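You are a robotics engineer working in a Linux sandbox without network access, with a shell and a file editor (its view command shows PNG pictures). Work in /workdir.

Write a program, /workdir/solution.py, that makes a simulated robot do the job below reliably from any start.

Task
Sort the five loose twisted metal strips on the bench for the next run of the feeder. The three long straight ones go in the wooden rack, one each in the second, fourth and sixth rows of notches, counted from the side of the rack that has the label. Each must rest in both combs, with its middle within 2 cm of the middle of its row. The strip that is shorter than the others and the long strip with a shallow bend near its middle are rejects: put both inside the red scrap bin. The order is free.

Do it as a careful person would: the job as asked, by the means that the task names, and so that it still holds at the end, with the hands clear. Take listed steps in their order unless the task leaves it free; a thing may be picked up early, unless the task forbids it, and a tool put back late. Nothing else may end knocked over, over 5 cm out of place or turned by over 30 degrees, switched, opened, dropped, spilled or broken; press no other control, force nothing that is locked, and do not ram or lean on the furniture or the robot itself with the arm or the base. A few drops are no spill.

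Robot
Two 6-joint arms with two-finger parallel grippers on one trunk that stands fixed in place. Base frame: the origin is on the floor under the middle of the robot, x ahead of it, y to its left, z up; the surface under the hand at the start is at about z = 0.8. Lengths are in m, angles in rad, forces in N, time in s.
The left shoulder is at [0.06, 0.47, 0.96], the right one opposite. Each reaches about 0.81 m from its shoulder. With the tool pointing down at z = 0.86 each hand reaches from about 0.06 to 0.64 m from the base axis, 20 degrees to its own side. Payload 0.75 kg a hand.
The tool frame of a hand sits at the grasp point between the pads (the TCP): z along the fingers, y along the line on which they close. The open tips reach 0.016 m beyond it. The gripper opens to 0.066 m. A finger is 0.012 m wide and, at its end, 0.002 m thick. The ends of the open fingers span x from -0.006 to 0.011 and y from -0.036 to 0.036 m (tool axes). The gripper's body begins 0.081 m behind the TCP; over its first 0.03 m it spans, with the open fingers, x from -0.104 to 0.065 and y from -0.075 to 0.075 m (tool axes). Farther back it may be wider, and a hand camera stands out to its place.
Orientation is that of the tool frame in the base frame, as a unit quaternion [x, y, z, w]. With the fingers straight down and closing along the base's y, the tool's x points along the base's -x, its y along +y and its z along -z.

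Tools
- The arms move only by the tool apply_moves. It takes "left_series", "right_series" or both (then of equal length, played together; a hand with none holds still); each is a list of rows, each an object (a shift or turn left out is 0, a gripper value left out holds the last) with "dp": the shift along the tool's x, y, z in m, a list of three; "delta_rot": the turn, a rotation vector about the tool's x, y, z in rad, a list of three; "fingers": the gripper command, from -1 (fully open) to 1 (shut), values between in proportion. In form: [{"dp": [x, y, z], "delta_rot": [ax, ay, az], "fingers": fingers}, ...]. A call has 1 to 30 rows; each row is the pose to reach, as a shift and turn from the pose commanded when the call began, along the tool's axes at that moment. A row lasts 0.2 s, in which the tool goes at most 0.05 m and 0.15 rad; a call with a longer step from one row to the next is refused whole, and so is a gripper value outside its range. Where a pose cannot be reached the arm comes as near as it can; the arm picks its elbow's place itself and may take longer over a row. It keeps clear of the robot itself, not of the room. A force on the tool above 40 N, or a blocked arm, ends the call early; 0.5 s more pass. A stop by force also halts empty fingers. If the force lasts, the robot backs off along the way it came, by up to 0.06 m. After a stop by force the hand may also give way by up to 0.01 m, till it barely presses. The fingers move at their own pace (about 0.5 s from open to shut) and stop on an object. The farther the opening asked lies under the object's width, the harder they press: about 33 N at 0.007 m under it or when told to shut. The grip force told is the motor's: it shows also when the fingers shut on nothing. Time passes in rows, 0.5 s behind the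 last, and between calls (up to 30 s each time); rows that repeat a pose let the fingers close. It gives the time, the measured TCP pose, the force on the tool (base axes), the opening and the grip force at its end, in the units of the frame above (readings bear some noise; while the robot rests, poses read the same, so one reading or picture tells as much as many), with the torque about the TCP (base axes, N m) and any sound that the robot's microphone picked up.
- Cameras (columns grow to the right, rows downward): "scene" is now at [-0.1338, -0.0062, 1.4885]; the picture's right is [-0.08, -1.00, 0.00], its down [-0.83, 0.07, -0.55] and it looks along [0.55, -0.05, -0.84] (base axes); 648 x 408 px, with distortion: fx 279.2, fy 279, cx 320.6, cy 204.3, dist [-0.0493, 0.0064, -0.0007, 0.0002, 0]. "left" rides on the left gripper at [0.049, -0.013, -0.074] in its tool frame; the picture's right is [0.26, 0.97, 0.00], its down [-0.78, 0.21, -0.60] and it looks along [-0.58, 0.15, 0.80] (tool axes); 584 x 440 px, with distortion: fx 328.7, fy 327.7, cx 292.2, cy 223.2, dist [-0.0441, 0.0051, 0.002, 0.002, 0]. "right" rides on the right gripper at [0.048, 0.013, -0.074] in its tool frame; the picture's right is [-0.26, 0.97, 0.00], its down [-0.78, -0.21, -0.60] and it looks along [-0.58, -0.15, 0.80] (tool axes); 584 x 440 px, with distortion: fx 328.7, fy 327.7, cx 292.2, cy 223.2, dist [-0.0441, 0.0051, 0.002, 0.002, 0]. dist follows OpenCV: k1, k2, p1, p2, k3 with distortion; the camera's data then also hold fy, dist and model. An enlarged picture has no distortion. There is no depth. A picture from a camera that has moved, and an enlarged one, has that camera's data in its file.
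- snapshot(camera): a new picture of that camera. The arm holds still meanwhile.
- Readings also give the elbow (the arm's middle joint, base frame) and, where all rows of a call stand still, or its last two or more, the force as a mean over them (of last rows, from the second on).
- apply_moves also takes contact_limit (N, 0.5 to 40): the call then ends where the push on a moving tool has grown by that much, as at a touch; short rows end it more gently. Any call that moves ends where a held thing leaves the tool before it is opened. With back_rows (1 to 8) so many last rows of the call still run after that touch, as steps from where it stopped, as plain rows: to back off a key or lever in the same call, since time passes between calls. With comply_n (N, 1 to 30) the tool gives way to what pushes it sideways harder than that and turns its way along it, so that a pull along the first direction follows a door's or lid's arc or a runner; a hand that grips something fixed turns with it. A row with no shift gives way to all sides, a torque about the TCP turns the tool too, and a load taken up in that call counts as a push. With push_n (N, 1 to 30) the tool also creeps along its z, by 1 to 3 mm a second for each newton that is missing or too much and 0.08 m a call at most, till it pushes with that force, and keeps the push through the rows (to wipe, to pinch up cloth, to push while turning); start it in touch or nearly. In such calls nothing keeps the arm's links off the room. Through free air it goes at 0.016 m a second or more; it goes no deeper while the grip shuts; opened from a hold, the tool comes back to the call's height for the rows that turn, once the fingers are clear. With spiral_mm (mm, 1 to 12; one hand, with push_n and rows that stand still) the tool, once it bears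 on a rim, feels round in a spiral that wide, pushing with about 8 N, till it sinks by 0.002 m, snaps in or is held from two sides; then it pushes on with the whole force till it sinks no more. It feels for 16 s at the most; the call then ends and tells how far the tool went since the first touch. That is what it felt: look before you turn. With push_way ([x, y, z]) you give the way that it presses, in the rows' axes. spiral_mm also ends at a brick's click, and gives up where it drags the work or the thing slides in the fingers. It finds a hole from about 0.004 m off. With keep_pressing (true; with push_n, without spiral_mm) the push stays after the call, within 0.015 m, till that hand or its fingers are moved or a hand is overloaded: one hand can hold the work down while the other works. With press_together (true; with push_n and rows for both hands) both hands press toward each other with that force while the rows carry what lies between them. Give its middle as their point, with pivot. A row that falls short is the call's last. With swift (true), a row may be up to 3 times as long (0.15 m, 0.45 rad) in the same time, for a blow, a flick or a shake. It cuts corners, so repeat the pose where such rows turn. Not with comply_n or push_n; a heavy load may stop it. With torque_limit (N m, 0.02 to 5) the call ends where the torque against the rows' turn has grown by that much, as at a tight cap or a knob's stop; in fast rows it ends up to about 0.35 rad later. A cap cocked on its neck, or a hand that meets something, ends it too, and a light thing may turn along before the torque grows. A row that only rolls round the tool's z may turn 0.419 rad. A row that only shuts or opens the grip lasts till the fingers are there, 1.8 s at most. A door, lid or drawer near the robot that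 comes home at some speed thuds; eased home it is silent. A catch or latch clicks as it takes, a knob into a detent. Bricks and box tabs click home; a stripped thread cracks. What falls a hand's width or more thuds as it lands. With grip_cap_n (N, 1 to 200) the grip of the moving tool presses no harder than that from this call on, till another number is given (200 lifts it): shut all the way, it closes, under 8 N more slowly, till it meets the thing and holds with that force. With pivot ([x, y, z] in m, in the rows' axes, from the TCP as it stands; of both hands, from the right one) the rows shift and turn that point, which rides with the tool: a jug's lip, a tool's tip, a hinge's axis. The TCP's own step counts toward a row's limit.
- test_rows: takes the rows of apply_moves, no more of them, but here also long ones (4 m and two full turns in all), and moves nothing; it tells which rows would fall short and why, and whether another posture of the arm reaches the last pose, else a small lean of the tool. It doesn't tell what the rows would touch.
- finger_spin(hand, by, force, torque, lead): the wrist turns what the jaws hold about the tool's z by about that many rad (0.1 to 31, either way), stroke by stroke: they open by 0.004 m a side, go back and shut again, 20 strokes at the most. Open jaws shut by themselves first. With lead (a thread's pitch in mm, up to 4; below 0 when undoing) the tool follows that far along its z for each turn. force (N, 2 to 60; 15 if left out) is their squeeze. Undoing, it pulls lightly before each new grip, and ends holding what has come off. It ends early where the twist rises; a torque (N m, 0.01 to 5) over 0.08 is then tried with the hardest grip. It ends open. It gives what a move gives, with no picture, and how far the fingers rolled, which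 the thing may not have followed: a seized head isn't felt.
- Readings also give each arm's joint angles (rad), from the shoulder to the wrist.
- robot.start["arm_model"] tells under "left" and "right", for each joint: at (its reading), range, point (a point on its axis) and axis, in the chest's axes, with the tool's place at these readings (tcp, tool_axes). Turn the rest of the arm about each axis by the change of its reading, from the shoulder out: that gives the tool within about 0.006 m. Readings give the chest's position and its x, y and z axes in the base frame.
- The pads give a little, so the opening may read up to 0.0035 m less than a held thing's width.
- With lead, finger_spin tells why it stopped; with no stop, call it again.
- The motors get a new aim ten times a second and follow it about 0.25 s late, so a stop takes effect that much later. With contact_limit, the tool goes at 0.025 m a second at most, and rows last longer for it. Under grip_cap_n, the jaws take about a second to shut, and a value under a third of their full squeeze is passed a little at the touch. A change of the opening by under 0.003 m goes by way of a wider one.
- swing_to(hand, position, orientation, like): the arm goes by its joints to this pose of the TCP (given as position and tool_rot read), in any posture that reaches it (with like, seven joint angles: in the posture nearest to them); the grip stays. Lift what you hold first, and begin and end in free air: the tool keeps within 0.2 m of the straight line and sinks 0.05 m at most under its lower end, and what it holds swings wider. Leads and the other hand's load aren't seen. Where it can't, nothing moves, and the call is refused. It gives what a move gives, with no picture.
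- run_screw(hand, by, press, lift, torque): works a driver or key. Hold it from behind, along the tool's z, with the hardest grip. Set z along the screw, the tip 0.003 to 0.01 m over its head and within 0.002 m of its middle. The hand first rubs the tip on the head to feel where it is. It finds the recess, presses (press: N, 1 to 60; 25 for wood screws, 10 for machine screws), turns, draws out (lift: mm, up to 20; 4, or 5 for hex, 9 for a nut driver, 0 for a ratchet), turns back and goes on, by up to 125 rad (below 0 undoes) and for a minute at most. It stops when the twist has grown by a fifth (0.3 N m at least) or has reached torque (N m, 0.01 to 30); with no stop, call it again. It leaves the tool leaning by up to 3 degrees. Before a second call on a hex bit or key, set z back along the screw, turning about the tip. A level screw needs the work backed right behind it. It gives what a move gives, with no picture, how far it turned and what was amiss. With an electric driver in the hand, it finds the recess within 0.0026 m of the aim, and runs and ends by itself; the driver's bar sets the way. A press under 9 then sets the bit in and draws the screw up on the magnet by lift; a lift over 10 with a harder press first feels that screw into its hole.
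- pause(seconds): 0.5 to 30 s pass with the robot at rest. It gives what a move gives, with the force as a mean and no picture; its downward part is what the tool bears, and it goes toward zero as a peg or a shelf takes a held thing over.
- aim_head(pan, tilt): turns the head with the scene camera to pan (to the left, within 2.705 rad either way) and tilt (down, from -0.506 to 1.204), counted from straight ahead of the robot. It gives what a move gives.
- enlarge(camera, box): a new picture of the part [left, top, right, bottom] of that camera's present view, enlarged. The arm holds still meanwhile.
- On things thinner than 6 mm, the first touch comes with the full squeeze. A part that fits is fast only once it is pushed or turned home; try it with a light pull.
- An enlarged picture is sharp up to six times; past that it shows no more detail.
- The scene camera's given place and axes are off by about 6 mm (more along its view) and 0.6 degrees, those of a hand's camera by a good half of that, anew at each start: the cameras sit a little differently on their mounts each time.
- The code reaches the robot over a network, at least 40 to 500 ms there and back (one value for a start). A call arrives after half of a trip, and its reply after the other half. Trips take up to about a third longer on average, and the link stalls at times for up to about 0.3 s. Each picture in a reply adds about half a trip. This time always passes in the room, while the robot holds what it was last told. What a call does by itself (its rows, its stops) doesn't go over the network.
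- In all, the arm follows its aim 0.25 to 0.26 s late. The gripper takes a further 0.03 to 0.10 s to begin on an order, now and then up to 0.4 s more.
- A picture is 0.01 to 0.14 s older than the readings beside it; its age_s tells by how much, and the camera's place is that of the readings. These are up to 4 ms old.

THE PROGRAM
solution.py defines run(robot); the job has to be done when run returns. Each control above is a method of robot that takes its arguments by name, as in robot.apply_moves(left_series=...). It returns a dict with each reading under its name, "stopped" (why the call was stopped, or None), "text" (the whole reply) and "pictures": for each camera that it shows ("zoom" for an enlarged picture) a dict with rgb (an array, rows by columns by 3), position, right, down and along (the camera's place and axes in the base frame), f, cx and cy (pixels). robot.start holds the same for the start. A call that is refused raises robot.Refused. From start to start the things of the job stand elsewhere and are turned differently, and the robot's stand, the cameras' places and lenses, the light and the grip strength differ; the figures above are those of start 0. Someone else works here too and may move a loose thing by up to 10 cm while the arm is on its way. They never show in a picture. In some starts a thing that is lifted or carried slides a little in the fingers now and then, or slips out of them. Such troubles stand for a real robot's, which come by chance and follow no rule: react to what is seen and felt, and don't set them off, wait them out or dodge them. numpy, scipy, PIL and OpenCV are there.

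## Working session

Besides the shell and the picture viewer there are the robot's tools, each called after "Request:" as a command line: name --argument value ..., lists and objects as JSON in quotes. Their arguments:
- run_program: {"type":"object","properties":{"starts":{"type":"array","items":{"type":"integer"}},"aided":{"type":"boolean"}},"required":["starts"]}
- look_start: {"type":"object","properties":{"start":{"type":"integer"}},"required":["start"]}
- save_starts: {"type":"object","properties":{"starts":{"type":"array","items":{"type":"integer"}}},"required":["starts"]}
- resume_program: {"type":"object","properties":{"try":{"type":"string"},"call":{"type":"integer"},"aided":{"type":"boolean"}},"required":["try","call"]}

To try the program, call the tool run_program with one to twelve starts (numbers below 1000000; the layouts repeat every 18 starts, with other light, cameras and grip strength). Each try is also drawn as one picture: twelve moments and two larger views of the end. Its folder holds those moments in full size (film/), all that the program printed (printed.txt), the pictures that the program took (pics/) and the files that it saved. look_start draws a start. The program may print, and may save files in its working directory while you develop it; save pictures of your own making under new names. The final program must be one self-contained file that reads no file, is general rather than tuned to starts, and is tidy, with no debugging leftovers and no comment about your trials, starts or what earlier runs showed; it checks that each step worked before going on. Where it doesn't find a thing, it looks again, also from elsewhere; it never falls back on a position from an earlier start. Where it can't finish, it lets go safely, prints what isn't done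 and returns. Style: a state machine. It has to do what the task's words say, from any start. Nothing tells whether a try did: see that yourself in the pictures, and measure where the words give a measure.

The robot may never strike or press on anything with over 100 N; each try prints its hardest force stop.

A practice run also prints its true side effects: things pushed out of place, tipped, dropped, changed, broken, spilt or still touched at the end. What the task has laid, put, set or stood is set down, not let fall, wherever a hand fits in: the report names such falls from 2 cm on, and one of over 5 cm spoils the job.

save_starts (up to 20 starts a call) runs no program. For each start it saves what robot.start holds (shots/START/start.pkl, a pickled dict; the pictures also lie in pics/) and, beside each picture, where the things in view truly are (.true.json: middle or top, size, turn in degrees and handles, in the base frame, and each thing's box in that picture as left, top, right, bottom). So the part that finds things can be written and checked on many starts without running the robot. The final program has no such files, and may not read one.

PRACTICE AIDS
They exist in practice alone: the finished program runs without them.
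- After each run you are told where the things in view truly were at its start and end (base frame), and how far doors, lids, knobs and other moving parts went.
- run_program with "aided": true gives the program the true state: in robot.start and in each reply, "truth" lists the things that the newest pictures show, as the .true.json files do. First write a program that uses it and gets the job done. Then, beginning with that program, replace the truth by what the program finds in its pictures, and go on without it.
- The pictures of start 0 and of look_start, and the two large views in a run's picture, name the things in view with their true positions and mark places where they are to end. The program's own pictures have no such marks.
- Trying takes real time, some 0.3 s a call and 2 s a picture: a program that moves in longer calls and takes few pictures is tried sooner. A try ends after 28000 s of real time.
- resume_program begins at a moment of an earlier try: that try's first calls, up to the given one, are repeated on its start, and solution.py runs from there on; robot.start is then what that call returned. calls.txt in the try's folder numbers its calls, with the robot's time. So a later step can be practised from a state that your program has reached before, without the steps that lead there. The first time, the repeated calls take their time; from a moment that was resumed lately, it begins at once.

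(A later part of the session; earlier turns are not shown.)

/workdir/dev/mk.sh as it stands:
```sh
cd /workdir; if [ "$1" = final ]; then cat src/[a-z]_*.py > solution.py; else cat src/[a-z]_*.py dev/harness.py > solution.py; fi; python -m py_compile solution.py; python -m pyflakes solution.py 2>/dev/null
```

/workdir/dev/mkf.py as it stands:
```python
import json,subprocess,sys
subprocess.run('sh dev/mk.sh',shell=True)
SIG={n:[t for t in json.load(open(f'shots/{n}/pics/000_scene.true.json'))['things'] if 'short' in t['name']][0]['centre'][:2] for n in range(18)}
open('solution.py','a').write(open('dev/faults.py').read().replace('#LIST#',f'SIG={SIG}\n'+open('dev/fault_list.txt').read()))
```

```bash
cd /workdir && cat src/a_geometry.py src/d_strips.py
```

```text
"""Sort five twisted strips: three straight ones into the rack, two rejects into the bin.

The arms and cameras are first calibrated against the rack and the bin. A state
machine then surveys the bench, picks a strip, lays it down and checks the result,
until a survey shows that all is in place.
"""
import itertools
from functools import cached_property

import cv2
import numpy as np
from scipy.ndimage import map_coordinates
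from scipy.spatial.transform import Rotation

BENCH_Z = 0.8
WORK_X, WORK_Y = (0.14, 0.76), (-0.66, 0.50)
HAND_LIMIT_X = 0.62

STRIP_RADIUS, HALF_TWIST, TAB, KNEE = 0.009, 0.040, 0.015, 0.030
LONG, SHORT = 0.32, 0.26
TWIST = -np.pi / HALF_TWIST

BOARD_HALF, BOARD_TOP = (0.095, 0.150), 0.008
COMB_Y, COMB_HALF, NOTCH_FLOOR, TOOTH_TOP = 0.100, 0.020, 0.024, 0.033
TOOTH_HALF, NOTCH_PITCH = 0.005, 0.030
LABEL_X, LABEL_HALF = -0.075, (0.0125, 0.050)
ROWS = (6, 4, 2)
KINDS = {"short": 1, "bent": 1, "straight": 3}

BIN_HALF, BIN_TOP, BIN_WALL = (0.080, 0.190), 0.125, 0.003
BIN_CORNER, BIN_FOOT = 0.010, 0.006
CLEAR_Z = BENCH_Z + BIN_TOP + 0.04

TIP_Z, PAD_X, FULL_OPENING = 0.016, 0.004, 0.066
UPPER_ARM, FOREARM, WRIST_LENGTH, FOREARM_RADIUS = 0.306, 0.300, 0.200, 0.040
X, Y, Z = np.eye(3)


# ---------------------------------------------------------------- geometry

def rot(vector):
    return cv2.Rodrigues(np.asarray(vector, float))[0]


def rotvec(matrix):
    return Rotation.from_matrix(matrix).as_rotvec()


def unit(vector):
    return vector / (np.linalg.norm(vector, axis=-1, keepdims=True) + 1e-12)


def frame(origin=(0, 0, 0), axes=np.eye(3)):
    pose = np.eye(4)
    pose[:3, :3], pose[:3, 3] = axes, origin
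    return pose


def frames(x=0, y=0, z=0, yaw=0, roll=0, pitch=0):
    """Many poses at once: shifted, then turned about their z, their x and their y."""
    values = np.column_stack(np.broadcast_arrays(x, y, z, yaw, roll, pitch))
    poses = np.tile(np.eye(4), (len(values), 1, 1))
    poses[:, :3, 3], poses[:, :3, :3] = values[:, :3], Rotation.from_euler("ZXY", values[:, 3:]).as_matrix()
    return poses


def square(axes):
    """The rotation nearest to three rounded axes (columns)."""
    left, _, right = np.linalg.svd(axes)
    return left @ right


def invert(pose):
    return frame(-pose[:3, :3].T @ pose[:3, 3], pose[:3, :3].T)


def carry(pose, points):
    """Points given in a pose's axes, in its parent's; for many poses, one set of points to each."""
    origin = pose[:3, 3] if pose.ndim == 2 else pose[:, None, :3, 3]
    return np.asarray(points) @ np.swapaxes(pose[..., :3, :3], -1, -2) + origin


def nudge(pose, change):
    """Shift a pose, and turn it about its own origin, in its parent's axes."""
    return frame(pose[:3, 3] + change[:3], rot(change[3:6]) @ pose[:3, :3])


def shifted(pose, shift):
    return frame(pose[:3, 3] + shift, pose[:3, :3])


def backed(pose, way):
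    """A tool pose, drawn back along its fingers."""
    return pose @ frame(-Z * way)


def gap(start, end):
    """The nudge that takes start to end."""
    return np.r_[end[:3, 3] - start[:3, 3], rotvec(end[:3, :3] @ start[:3, :3].T)]


def standing(place):
    """The pose of a thing that stands on the bench at (x, y, yaw)."""
    return frame((place[0], place[1], BENCH_Z), rot(Z * place[2]))


def grid(*axes):
    return np.stack(np.meshgrid(*axes, indexing="ij"), -1)


def options(*values):
    """Every combination of the values, as one array for each."""
    return grid(*values).reshape(-1, len(values)).T


def corners(half, middle=(0, 0, 0)):
    return np.array(list(itertools.product((-1, 1), repeat=3))) * half + middle


def jacobian(function, at, step=1e-5):
    base = function(at)
    return base, np.stack([(function(at + step * e) - base) / step for e in np.eye(len(at))], -1)


# ---------------------------------------------------------------- strips

class Strip:
    """A twisted tape along the x of its pose, with a flat tab at one end.

    From the knee to the other end it turns toward its y by the angle kink.
    """

    # Likely sizes of the six parts of a change (see changed).
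    STILL = (0.001, 0.0005, 0.002, 0.005, 0.1, 0.01)
    SIGHTED = (0.003, 0.0003, 0.001, 0.03, 0.3, 0.1)
    NEARED = (0.003, 0.001, 0.004, 0.015, 0.2, 0.01)
    HELD = (0.002, 0.003, 0.05, 0.06, 0.3, 0.02)
    SLIPPED = (0.003, 0.005, 0.2, 0.1, 0.5, 0.02)
    LAID = (0.004, 0.004, 0.03, 0.025, 0.5, 0.03)
    LEAST_MATCH, GOOD_MATCH, NEARBY = 0.24, 0.34, (-0.035, 0, 0.035)

    def __init__(self, pose, length=LONG, kink=0.0, phase=0.0, tab=1, knee=KNEE):
        self.pose, self.length, self.kink, self.phase, self.tab, self.knee = pose, length, kink, phase, tab, knee

    @property
    def middle(self):
        return self.pose[:3, 3]

    @property
    def level(self):
        """Its pose, rolled so that its y is level."""
        return lying(*carry(self.pose, [-X, X]))

    @property
    def level_phase(self):
        """The angle of the tape's width at its middle, counted from level."""
        return np.arctan2(*(self.across(0.0) @ self.level[:3, :3])[:0:-1])

    def slant(self, s):
        """By how much the kink turns the tape aside at a station, seen from above."""
        return np.diff(self.axis([s - 0.01, s + 0.01]), axis=0)[0] @ self.level[:3, 1] / 0.02

    @property
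    def surroundings(self):
        """The corners of a box around it, with room to spare."""
        return carry(self.pose, corners((LONG / 2 + 0.035, 0.018, 0.018)))

    @property
    def kind(self):
        return "short" if self.length == SHORT else "bent" if abs(self.kink) > 0.07 else "straight"

    @property
    def raised(self):
        """Whether it lies on something other than the bench."""
        return self.axis()[:, 2].max() > BENCH_Z + STRIP_RADIUS + 0.004

    def carried(self, motion):
        return Strip(motion @ self.pose, self.length, self.kink, self.phase, self.tab)

    def changed(self, x, pivot=0.0):
        """x: shift along its y and z, turn about its y and z at the station pivot, change of phase and of kink."""
        pose = self.pose @ frame((pivot, x[0], x[1]), rot((0, x[2], x[3]))) @ frame(-X * pivot)
        kink = self.kink + x[5] * (self.length != SHORT)
        return Strip(pose, self.length, kink, self.phase + x[4], self.tab, self.knee)

    def slid(self, way, knee=KNEE):
        """The same twist, with the ends farther along."""
        return Strip(self.pose @ frame(X * way), self.length, self.kink, self.phase + TWIST * way, self.tab, knee)

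    def stations(self, step=0.008, spare=0.0):
        half = self.length / 2 - spare
        return np.linspace(-half, half, round(2 * half / step) + 1)

    def axis(self, s=None):
        s = self.stations() if s is None else np.asarray(s, float)
        aside = self.kink * np.maximum(-self.tab * s - self.knee, 0)
        return carry(self.pose, s[..., None] * X + aside[..., None] * Y)

    def distance(self, other):
        """How far another strip's middle is from its axis."""
        return np.linalg.norm(self.axis() - other.middle, axis=1).min()

    def across(self, s):
        """The direction of the tape's width."""
        twisted = self.tab * np.minimum(self.tab * np.asarray(s), self.length / 2 - TAB)
        angle = (self.phase + TWIST * twisted)[..., None]
        return (np.cos(angle) * Y + np.sin(angle) * Z) @ self.pose[:3, :3].T

    def rims(self, s):
        """Points on both edges of the tape."""
        return self.axis(s) + np.multiply.outer((-STRIP_RADIUS, STRIP_RADIUS), self.across(s))

    def tops(self):
        angle = np.linspace(0, np.pi, 24)[:, None]
        arch = STRIP_RADIUS * (np.cos(angle) * self.level[:3, 1] + np.sin(angle) * Z)
        return (self.axis(self.stations(0.0012))[:, None] + arch).reshape(-1, 3)

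    def hulls(self):
        """Two convex sets of points that together enclose it."""
        angle = np.linspace(0, 2 * np.pi, 12, endpoint=False)[:, None]
        ring = STRIP_RADIUS * (np.cos(angle) * self.pose[:3, 1] + np.sin(angle) * self.pose[:3, 2])
        legs = [self.axis([-self.tab * self.knee, end * self.length]) for end in (-0.5, 0.5)]
        return [(leg[:, None] + ring).reshape(-1, 3) for leg in legs]

    def traced(self, view, s):
        """The rims in a picture: their pixels, and how many pixels they go on in a millimetre."""
        pixels = view.pixels(self.rims(np.r_[s, s + 0.001])).reshape(2, 2, -1, 2)
        return np.stack([pixels[:, 0], pixels[:, 1] - pixels[:, 0]]).reshape(2, -1, 2)

    def support(self, view):
        """How well its outline lies on edges, less what straight edges give by chance; and how much is in sight."""
        def scored(pixels, directions):
            weights = view.sees(pixels) * np.linalg.norm(directions, axis=1) ** 0.5
            return view.agreement(pixels[None], directions)[0] * weights, weights

        ends = self.rims(np.array([-0.5, 0.5]) * self.length)
        across = np.linspace(*ends, 11)[1:-1].reshape(-1, 3)
        step = np.tile(unit(ends[1] - ends[0]), (9, 1)) * 0.001
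        tips = view.pixels(across), view.pixels(across + step) - view.pixels(across)
        scores, weights = scored(*np.hstack([self.traced(view, self.stations(0.002, 0.001)), tips]))
        out_of_step = Strip(self.pose, np.inf, self.kink, self.phase + np.pi / 2, self.tab, self.knee)
        chances = scored(*out_of_step.traced(view, self.stations(0.002, -HALF_TWIST / 2)))[0].reshape(2, -1).sum(0)
        return scores.sum() - np.convolve(chances, np.ones(20) / 20, "valid").clip(0).sum(), weights.sum()

    def match(self, views):
        """About 0.4 on tape, near 0 on other things."""
        support, weight = np.sum([self.support(view) for view in views], axis=0)
        return support / (weight + 20)

    def gain(self, views, level):
        """A score that grows with the length of tape that it covers, and falls where its match is under a level."""
        return np.sum([self.support(view) for view in views], axis=0) @ (1, -level)

    def fitted(self, views, spread, pivot=0.0, count=300):
        """This strip moved onto its rims in the pictures. spread: the likely size of each part of changed()."""
        random, spread, s = np.random.default_rng(0), np.array(spread), self.stations(0.003)
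        best, doubt = np.zeros(6), np.eye(6)
        for number in (5 * count, *[count] * 9):
            changes = random.normal(size=(number, 6)) @ np.linalg.cholesky(doubt).T
            scores = -0.5 * ((best + changes) ** 2).sum(1)
            for view in views:
                here, slopes = jacobian(lambda x: self.changed(x * spread, pivot).traced(view, s), best, 0.02)
                seen = view.sees(here[0])
                if seen.sum() > 5:
                    scale = np.linalg.norm(here[1, seen], axis=1)
                    moves = np.moveaxis(np.float32(slopes[:, seen]) @ np.float32(changes.T), -1, 1)
                    sigma = min(0.4 * moves[0, :20].std(), 3 * np.median(scale) + 1)
                    scores += view.agreement(*(np.float32(here[:, None, seen]) + moves), sigma) @ scale ** 0.5
            leaders = changes[np.argsort(-scores)[:count // 12]]
            best, doubt = best + leaders.mean(0), 1.1 * np.cov(leaders.T) + 0.1 * doubt
        return self.changed(best * spread, pivot)

    def sought(self, views, spreads, pivot=0.0):
        """Where it is now, sought in ever wider spreads till a fit is good. A far fit must be clearly the better."""
        def merit(fit):
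            shift = np.linalg.norm(fit.axis([-0.1, 0.1]) - self.axis([-0.1, 0.1]), axis=1).max()
            return fit.match(views) - min(5 * shift, 0.06)

        free = np.r_[np.ones(5), self.kind == "bent"]
        best = self.fitted(views, free * Strip.STILL, pivot)
        for spread, tries in zip(free * spreads, (10, 24)):
            guesses = [np.zeros(6), *np.random.default_rng(0).normal(size=(tries, 6)) * spread * 1.5]
            best = max(best, *(self.changed(x, pivot).fitted(views, spread, pivot) for x in guesses), key=merit)
            if min(best.match(views[:1]), best.match(views)) > Strip.GOOD_MATCH:
                break
        return best

    def with_ends(self, views, reach):
        """This strip slid along itself to where its ends show."""
        level = 0.55 * max(self.match(views), Strip.LEAST_MATCH)
        ways = np.arange(-reach, reach + 1e-6, 0.002)
        gains = [self.slid(way, KNEE + self.tab * way).gain(views, level) - abs(way) / 0.01 for way in ways]
        return self.slid(ways[np.argmax(gains)])

    def measured(self, views, ways):
        """This strip with the length, ends and kink that fit best; its middle is sought about some stations."""
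        views = [view for view in views if self.in_sight([view]) > 0.1] or views
        level, choices = 0.55 * max(self.match(views), Strip.LEAST_MATCH), []
        for way, length, tab in itertools.product(ways, (SHORT, LONG), (-1, 1)):
            leg = self.axis([way, way + 0.1 * tab][::tab])
            guess = Strip(frame(self.axis(way), lying(*leg)[:3, :3]), length, 0, self.level_phase + TWIST * way, tab)
            choices.append(guess.fitted(views, Strip.SIGHTED, count=120).with_ends(views, 0.024))
        best = max(choices, key=lambda strip: strip.gain(views, level))
        return best.fitted(views, Strip.SIGHTED).with_ends(views, 0.012).fitted(views, Strip.STILL)

    def rested(self, views, relief):
        """This strip moved along the first view's rays to where it rests on things and has the right size."""
        eye = views[0].pose[:3, 3]
        heights = options(*[np.arange(0, 0.14, 0.004)] * 2) + BENCH_Z + STRIP_RADIUS
        rays = carry(self.pose, np.outer((-0.5, 0.5), X * self.length)) - eye
        ends = eye + rays[:, None] * ((heights - eye[2]) / rays[:, 2:])[..., None]
        sunk = relief.depth(np.linspace(*ends, 160)[5:-5] - Z * STRIP_RADIUS, [0])[0].reshape(3, 50, -1).max(1)
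        resting = (sunk.max(0) < 0.0022) & (sunk[::2].min(0) > -0.0022)
        choices = [Strip(lying(*pair), self.length, self.kink, self.level_phase, self.tab)
                   for pair in np.swapaxes(ends, 0, 1)[resting]]
        return max(choices + [self],
                   key=lambda strip: strip.match(views) - 0.06 * (strip is self) - strip.middle[2] / 2)

    def in_sight(self, views):
        """The share of its rims that is in some picture and not masked out."""
        return np.any([view.sees(view.pixels(self.rims(self.stations(0.004)))) for view in views], axis=0).mean()

    def has_moved(self, views):
        """Whether the pictures have its place in plain sight, and show that it no longer lies so."""
        if self.in_sight(views) < 0.6:
            return False
        now, s = self.fitted(views, Strip.STILL), self.stations()
        slide = np.linalg.norm(now.with_ends(views, 0.1).middle - now.middle)
        return (now.match(views) < Strip.LEAST_MATCH or slide > 0.025
                or np.linalg.norm(now.rims(s) - self.rims(s), axis=2).max() > 0.005)


def lying(start, end):
    """The pose whose x runs from start to end, with its y level."""
    along = unit(end - start)
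    aside = unit(np.cross(Z, along))
    return frame((start + end) / 2, np.column_stack([along, aside, np.cross(along, aside)]))


def turn_maps(view, points, yaws):
    """For each yaw and each point: how well one turn of tape, flat at that point, fits the picture."""
    pixels = view.pixels(points)
    seen = view.sees(pixels)
    slopes = np.float32([view.pixels(points[seen] + 0.001 * axis) - pixels[seen] for axis in (X, Y, Z)]) * 1000
    sigma = 0.0015 * np.median(np.linalg.norm(slopes[:2], axis=2))
    s, maps = np.linspace(-0.45, 0.45, 10) * HALF_TWIST, np.zeros((len(yaws), *seen.shape))
    for layer, yaw in zip(maps, yaws):
        rims, ahead = (np.float32(Strip(frame(axes=rot(Z * yaw))).rims(s + way)).reshape(-1, 3) for way in (0, 0.001))
        at, directions = np.float32(pixels[seen]) + np.tensordot(rims, slopes, 1), np.tensordot(ahead - rims, slopes, 1)
        parts = zip(np.array_split(at, 4, axis=1), np.array_split(directions, 4, axis=1))
        layer[seen] = np.concatenate([view.agreement(*part, sigma).mean(0) for part in parts])
    return maps


def sightings(view, height, xs, ys, step=0.003):
    """Level pieces of tape at a height, wherever a picture shows five turns in a row; the likeliest first."""
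    points = bench_grid(height, step, xs, ys)
    if view.sees(view.pixels(points)).sum() < 100:
        return []
    maps = turn_maps(view, points, np.arange(12) * np.pi / 12)
    best = maps.max(0)
    peaks = np.argwhere((best >= cv2.dilate(best, disc(3))) & (best > 0.15))
    yaws = np.arange(0, np.pi, 0.02)
    row = np.multiply.outer(np.arange(-5, 6) * HALF_TWIST / 2 / step, [np.cos(yaws), np.sin(yaws)])
    rows, columns = np.moveaxis(peaks[:, None, :, None] + row, 2, 0)
    layers = np.broadcast_to(np.rint(yaws * 12 / np.pi) % 12, rows.shape)
    fits = map_coordinates(maps, [layers, rows, columns], order=1)
    scores = np.sort(fits[:, 1::2], axis=1)[:, :-1].mean(1) - np.maximum(fits[:, ::2].mean(1), 0)
    return [Strip(frame(points[tuple(peaks[k])], rot(Z * yaws[scores[k].argmax()])), 5 * HALF_TWIST)
            for k in np.argsort(-scores.max(1))[:150] if scores[k].max() > 0.1]


def identify(piece, views, relief):
    """The whole strip to which a sighted piece of tape belongs; None if the pictures don't bear it out."""
    piece = piece.fitted(views, Strip.SIGHTED)
    if piece.match(views) < Strip.LEAST_MATCH - 0.05:
        return None
    strip = piece.measured(views, np.arange(-2, 3) * HALF_TWIST).rested(views, relief).measured(views, [0])
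    return strip if strip.match(views) > Strip.LEAST_MATCH and strip.in_sight(views) > 0.4 else None
```

```bash
cd /workdir && cat > dev/fault_list.txt <<'EOF'
FAULTS={
 11:{2:('slide',1,6),3:('goal',(-0.03,0.04,0.1)),5:('drop',0.97)},
 8:{2:('drop',0.75),4:('slide',1.5,5),5:('drop',0.5)},
 6:{1:('drop',0.55),3:('slide',1,6),5:('drop',0.8)},
}
EOF
python dev/mkf.py && tail -5 solution.py
```

```text
            j.strip.pose=M@j.strip.pose; j.grasp_pose=M@j.grasp_pose; j.robot.say('   INJECT move')
        return a0(j)
    carry_.__name__='carry'; approach_.__name__='approach'
    Job.carry,Job.approach=carry_,approach_
    _run0(robot)
```

Request:
run_program --starts '[6,8,11]' --aided true

```text
start 6: the program ran to its end; ended at 652 s after 284 calls; force stops 0; side effects: none; picture: runs/021_start6/film.png
truly, at the start (base frame, m): twisted metal strip middle [0.431, -0.325, 0.809], turned -90.0 degrees; sixth rack groove top [0.64, -0.28, 0.824], turned -90.0 degrees; twisted metal strip middle [0.328, -0.314, 0.809], turned -90.0 degrees; fourth rack groove top [0.58, -0.28, 0.824], turned -90.0 degrees; twisted metal strip middle [0.231, -0.302, 0.809], turned -90.0 degrees; second rack groove top [0.52, -0.28, 0.824], turned -90.0 degrees; short twisted strip middle [0.265, 0.236, 0.809], turned -99.0 degrees; red scrap bin middle [0.52, 0.12, 0.862], turned 0.0 degrees; bent twisted strip middle [0.379, 0.12, 0.809], turned -90.0 degrees; wooden strip rack middle [0.565, -0.28, 0.816], turned -90.0 degrees; pliers middle [0.571, -0.533, 0.808], turned 0.0 degrees
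truly, at the end (base frame, m): twisted metal strip middle [0.641, -0.28, 0.833], turned -90.0 degrees; sixth rack groove top [0.64, -0.28, 0.824], turned -90.0 degrees; twisted metal strip middle [0.521, -0.287, 0.833], turned -90.0 degrees; fourth rack groove top [0.58, -0.28, 0.824], turned -90.0 degrees; twisted metal strip middle [0.58, -0.28, 0.833], turned -90.0 degrees; second rack groove top [0.52, -0.28, 0.824], turned -90.0 degrees; short twisted strip middle [0.483, 0.16, 0.813], turned -90.0 degrees; red scrap bin middle [0.52, 0.12, 0.862], turned 0.0 degrees; bent twisted strip middle [0.57, 0.13, 0.813], turned -91.0 degrees; second tube brush tuft middle [0.471, 0.402, 0.814], slid to -0.0 (shut 0.0, open 0.002); first tube brush tuft middle [0.479, 0.402, 0.814], slid to -0.0 (shut 0.0, open 0.002); third tube brush tuft middle [0.471, 0.402, 0.806], slid to -0.0 (shut 0.0, open 0.002); fourth tube brush tuft middle [0.479, 0.402, 0.806], slid to -0.0 (shut 0.0, open 0.002); red emergency stop middle [0.628, 0.458, 0.892], slid to 0.0 (shut 0.0, open 0.008); brass push rod middle [0.524, 0.55, 0.81], turned -89.0 degrees; pliers middle [0.571, -0.533, 0.808], turned 0.0 degrees
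truly, parts that move: second tube brush tuft slides from 0 (shut) to 2 (open) mm: -0 at the start, -0 to -0 on the way, -0 at the end; first tube brush tuft slides from 0 (shut) to 2 (open) mm: -0 at the start, -0 to -0 on the way, -0 at the end; third tube brush tuft slides from 0 (shut) to 2 (open) mm: -0 at the start, -0 to -0 on the way, -0 at the end; red emergency stop slides from 0 (shut) to 8 (open) mm: 0 at the start, 0 to 0 on the way, 0 at the end; black lift switch turns from 0 (shut) to 60 (open) degrees: 0 at the start, 0 to 0 on the way, 0 at the end; black pusher bar slides from 0 (shut) to 68 (open) mm: 0 at the start, 0 to 0 on the way, 0 at the end; green feed button slides from 0 (shut) to 5 (open) mm: -0 at the start, -0 to -0 on the way, -0 at the end; fourth tube brush tuft slides from 0 (shut) to 2 (open) mm: -0 at the start, -0 to -0 on the way, -0 at the end
faults 6 {1: ('drop', 0.55), 3: ('slide', 1, 6), 5: ('drop', 0.8)}
carry: injected drop
carry: injected drop
Done: three strips are racked, two are in the bin.
picks 6 time 646.5

start 8: the program ran to its end; ended at 554 s after 277 calls; force stops 0; side effects: bent strip was dropped, not set down; bent twisted strip was let fall 14 cm into its place; picture: runs/021_start8/film.png
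truly, at the start (base frame, m): twisted metal strip middle [0.441, -0.285, 0.809], turned -90.0 degrees; sixth rack groove top [0.64, -0.23, 0.824], turned -90.0 degrees; twisted metal strip middle [0.35, -0.28, 0.809], turned -90.0 degrees; fourth rack groove top [0.58, -0.23, 0.824], turned -90.0 degrees; twisted metal strip middle [0.272, -0.266, 0.809], turned -90.0 degrees; second rack groove top [0.52, -0.23, 0.824], turned -90.0 degrees; short twisted strip middle [0.26, 0.177, 0.809], turned 94.0 degrees; red scrap bin middle [0.52, 0.17, 0.862], turned 0.0 degrees; bent twisted strip middle [0.378, 0.068, 0.809], turned -83.0 degrees; wooden strip rack middle [0.565, -0.23, 0.816], turned -90.0 degrees; pliers middle [0.571, -0.483, 0.808], turned 0.0 degrees
truly, at the end (base frame, m): twisted metal strip middle [0.64, -0.23, 0.833], turned -90.0 degrees; sixth rack groove top [0.64, -0.23, 0.824], turned -90.0 degrees; twisted metal strip middle [0.579, -0.228, 0.833], turned -90.0 degrees; fourth rack groove top [0.58, -0.23, 0.824], turned -90.0 degrees; twisted metal strip middle [0.519, -0.23, 0.833], turned -90.0 degrees; second rack groove top [0.52, -0.23, 0.824], turned -90.0 degrees; short twisted strip middle [0.578, 0.211, 0.813], turned 90.0 degrees; red scrap bin middle [0.521, 0.17, 0.862], turned 0.0 degrees; bent twisted strip middle [0.511, 0.17, 0.813], turned -72.0 degrees; second tube brush tuft middle [0.471, 0.452, 0.814], slid to -0.0 (shut 0.0, open 0.002); first tube brush tuft middle [0.479, 0.452, 0.814], slid to -0.0 (shut 0.0, open 0.002); third tube brush tuft middle [0.471, 0.452, 0.806], slid to -0.0 (shut 0.0, open 0.002); fourth tube brush tuft middle [0.479, 0.452, 0.806], slid to -0.0 (shut 0.0, open 0.002); red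 emergency stop middle [0.628, 0.508, 0.892], slid to 0.0 (shut 0.0, open 0.008); pliers middle [0.571, -0.483, 0.808], turned 0.0 degrees; brass push rod middle [0.524, 0.6, 0.81], turned -89.0 degrees
truly, parts that move: second tube brush tuft slides from 0 (shut) to 2 (open) mm: -0 at the start, -0 to -0 on the way, -0 at the end; first tube brush tuft slides from 0 (shut) to 2 (open) mm: -0 at the start, -0 to -0 on the way, -0 at the end; third tube brush tuft slides from 0 (shut) to 2 (open) mm: -0 at the start, -0 to -0 on the way, -0 at the end; black lift switch turns from 0 (shut) to 60 (open) degrees: 0 at the start, 0 to 0 on the way, 0 at the end; red emergency stop slides from 0 (shut) to 8 (open) mm: 0 at the start, 0 to 0 on the way, 0 at the end; wooden strip lift slides from 0 (shut) to 50 (open) mm: -0 at the start, -0 to -0 on the way, -0 at the end; fourth tube brush tuft slides from 0 (shut) to 2 (open) mm: -0 at the start, -0 to -0 on the way, -0 at the end; green feed button slides from 0 (shut) to 5 (open) mm: -0 at the start, -0 to -0 on the way, -0 at the end
faults 8 {2: ('drop', 0.75), 4: ('slide', 1.5, 5), 5: ('drop', 0.5)}
carry: injected drop
carry: injected drop
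Done: three strips are racked, two are in the bin.
picks 6 time 551.2

start 11: the program ran to its end; ended at 666 s after 309 calls; force stops 0; side effects: none; picture: runs/021_start11/film.png
truly, at the start (base frame, m): twisted metal strip middle [0.425, -0.325, 0.809], turned -90.0 degrees; sixth rack groove top [0.64, -0.28, 0.824], turned -90.0 degrees; twisted metal strip middle [0.332, -0.322, 0.809], turned -90.0 degrees; fourth rack groove top [0.58, -0.28, 0.824], turned -90.0 degrees; twisted metal strip middle [0.207, -0.275, 0.809], turned -90.0 degrees; second rack groove top [0.52, -0.28, 0.824], turned -90.0 degrees; short twisted strip middle [0.236, 0.197, 0.809], turned 98.0 degrees; red scrap bin middle [0.525, 0.129, 0.862], turned 1.0 degrees; bent twisted strip middle [0.373, 0.119, 0.809], turned 98.0 degrees; second tube brush tuft middle [0.471, 0.402, 0.814], slid to -0.0 (shut 0.0, open 0.002); first tube brush tuft middle [0.479, 0.402, 0.814], slid to -0.0 (shut 0.0, open 0.002); third tube brush tuft middle [0.471, 0.402, 0.806], slid to -0.0 (shut 0.0, open 0.002); red emergency stop middle [0.628, 0.458, 0.892], slid to 0.0 (shut 0.0, open 0.008); brass push rod middle [0.524, 0.55, 0.81], turned -89.0 degrees; black lift switch middle [0.628, 0.525, 0.876], turned to 0.0 degrees (shut 0.0, open 60.0); wooden strip rack middle [0.565, -0.28, 0.816], turned -90.0 degrees
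truly, at the end (base frame, m): twisted metal strip middle [0.639, -0.28, 0.833], turned 90.0 degrees; sixth rack groove top [0.64, -0.28, 0.824], turned -90.0 degrees; twisted metal strip middle [0.58, -0.28, 0.833], turned -90.0 degrees; fourth rack groove top [0.58, -0.28, 0.824], turned -90.0 degrees; twisted metal strip middle [0.519, -0.281, 0.833], turned -90.0 degrees; second rack groove top [0.52, -0.28, 0.824], turned -90.0 degrees; short twisted strip middle [0.585, 0.17, 0.813], turned 87.0 degrees; red scrap bin middle [0.525, 0.129, 0.862], turned 1.0 degrees; bent twisted strip middle [0.563, 0.122, 0.812], turned 83.0 degrees; second tube brush tuft middle [0.471, 0.402, 0.814], slid to -0.0 (shut 0.0, open 0.002); first tube brush tuft middle [0.479, 0.402, 0.814], slid to -0.0 (shut 0.0, open 0.002); third tube brush tuft middle [0.471, 0.402, 0.806], slid to -0.0 (shut 0.0, open 0.002); red emergency stop middle [0.628, 0.458, 0.892], slid to 0.0 (shut 0.0, open 0.008); brass push rod middle [0.524, 0.55, 0.81], turned -89.0 degrees; pliers middle [0.571, -0.533, 0.808], turned 0.0 degrees; black lift switch middle [0.628, 0.525, 0.876], turned to 0.0 degrees (shut 0.0, open 60.0)
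truly, parts that move: second tube brush tuft slides from 0 (shut) to 2 (open) mm: -0 at the start, -0 to -0 on the way, -0 at the end; first tube brush tuft slides from 0 (shut) to 2 (open) mm: -0 at the start, -0 to -0 on the way, -0 at the end; third tube brush tuft slides from 0 (shut) to 2 (open) mm: -0 at the start, -0 to -0 on the way, -0 at the end; red emergency stop slides from 0 (shut) to 8 (open) mm: 0 at the start, 0 to 0 on the way, 0 at the end; black lift switch turns from 0 (shut) to 60 (open) degrees: 0 at the start, 0 to 0 on the way, 0 at the end; green feed button slides from 0 (shut) to 5 (open) mm: -0 at the start, -0 to -0 on the way, -0 at the end; wooden strip lift slides from 0 (shut) to 50 (open) mm: -0 at the start, -0 to -0 on the way, -0 at the end; fourth tube brush tuft slides from 0 (shut) to 2 (open) mm: -0 at the start, -0 to -0 on the way, -0 at the end
faults 11 {2: ('slide', 1, 6), 3: ('goal', (-0.03, 0.04, 0.1)), 5: ('drop', 0.97)}
carry: injected drop
Done: three strips are racked, two are in the bin.
picks 6 time 661.4
```

```bash
cd /workdir && for d in runs/021_start*; do echo "== $d"; grep -n "INJECT\|!!\|MOVED\|OFF\|STOP\|SOUND\|LOOSE\|search\|stand_by\|let_go\|inspect\|check_bin" $d/trace.txt | cut -c1-200; done
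```

```text
== runs/021_start11
15:128 230s c4 check_bin sho(577,169,813 y86.9 p0) Tsh(579,171,813 y87) 
24:   INJECT slide 0.0055
31:189 320s c6 check_bin ben(568,119,813 y82.5 p-0) sho(585,170,813 y87.0 p-0) Tbe(563,122,812 y83) Tsh(585,170,813 y87) 
40:   INJECT goal
44:226 370s c2 stand_by  
49:256 415s c5 inspect str(636,-280,832 y89.9 p-0) m0.43 ok Ttw(639,-280,833 y90) 
62:311 497s c4 inspect str(577,-280,833 y89.7 p-0) m0.42 ok Ttw(580,-280,833 y90) 
71:   INJECT drop at [ 500.5 -287.7  879.4]
72:347 543s c0 carry  !! injected drop
76:365 584s c7 inspect str(488,-273,833 y89.8 p-0) m0.42 LOOSE Ttw(490,-274,833 y90) 
88:416 661s c5 inspect str(516,-280,832 y89.7 p-0) m0.43 ok Ttw(519,-281,833 y90) 
== runs/021_start6
11:   INJECT drop at [381.  175.1 953.7]
12:105 182s c0 carry  !! injected drop
26:164 292s c4 check_bin ben(561,131,813 y88.3 p0) Tbe(570,130,813 y89) 
35:   INJECT slide 0.0028
42:224 389s c8 check_bin ben(562,129,813 y88.6 p0) sho(484,164,813 y89.4 p-0) Tbe(570,130,813 y89) Tsh(483,160,813 y90) 
55:276 471s c4 inspect str(642,-282,832 y89.8 p-0) m0.41 ok Ttw(641,-280,833 y90) 
64:   INJECT drop at [ 519.8 -296.1  869.8]
65:312 517s c0 carry  !! injected drop
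69:328 558s c7 inspect str(522,-288,832 y89.6 p-0) m0.40 ok Ttw(521,-287,833 y90) 
81:380 646s c4 inspect str(581,-282,832 y90.0 p-0) m0.39 ok Ttw(580,-280,833 y90) 
== runs/021_start8
15:124 203s c4 check_bin sho(580,206,813 y88.4 p0) Tsh(578,211,813 y90) 
24:   INJECT drop at [492.2 146.8 970.5]
25:156 238s c0 carry  !! injected drop
39:207 317s c4 inspect str(639,-235,832 y89.6 p-0) m0.41 ok Ttw(640,-230,833 y90) 
48:   INJECT slide 0.0077
53:266 392s c5 inspect str(579,-232,833 y89.5 p-0) m0.41 ok Ttw(579,-228,833 y90) 
62:   INJECT drop at [ 383.2 -241.7  861.8]
63:302 435s c0 carry  !! injected drop
77:362 527s c5 inspect str(518,-233,833 y89.5 p0) m0.42 ok Ttw(519,-230,833 y90) 
80:376 551s c7 search  R[6, 4, 2] B2 
```

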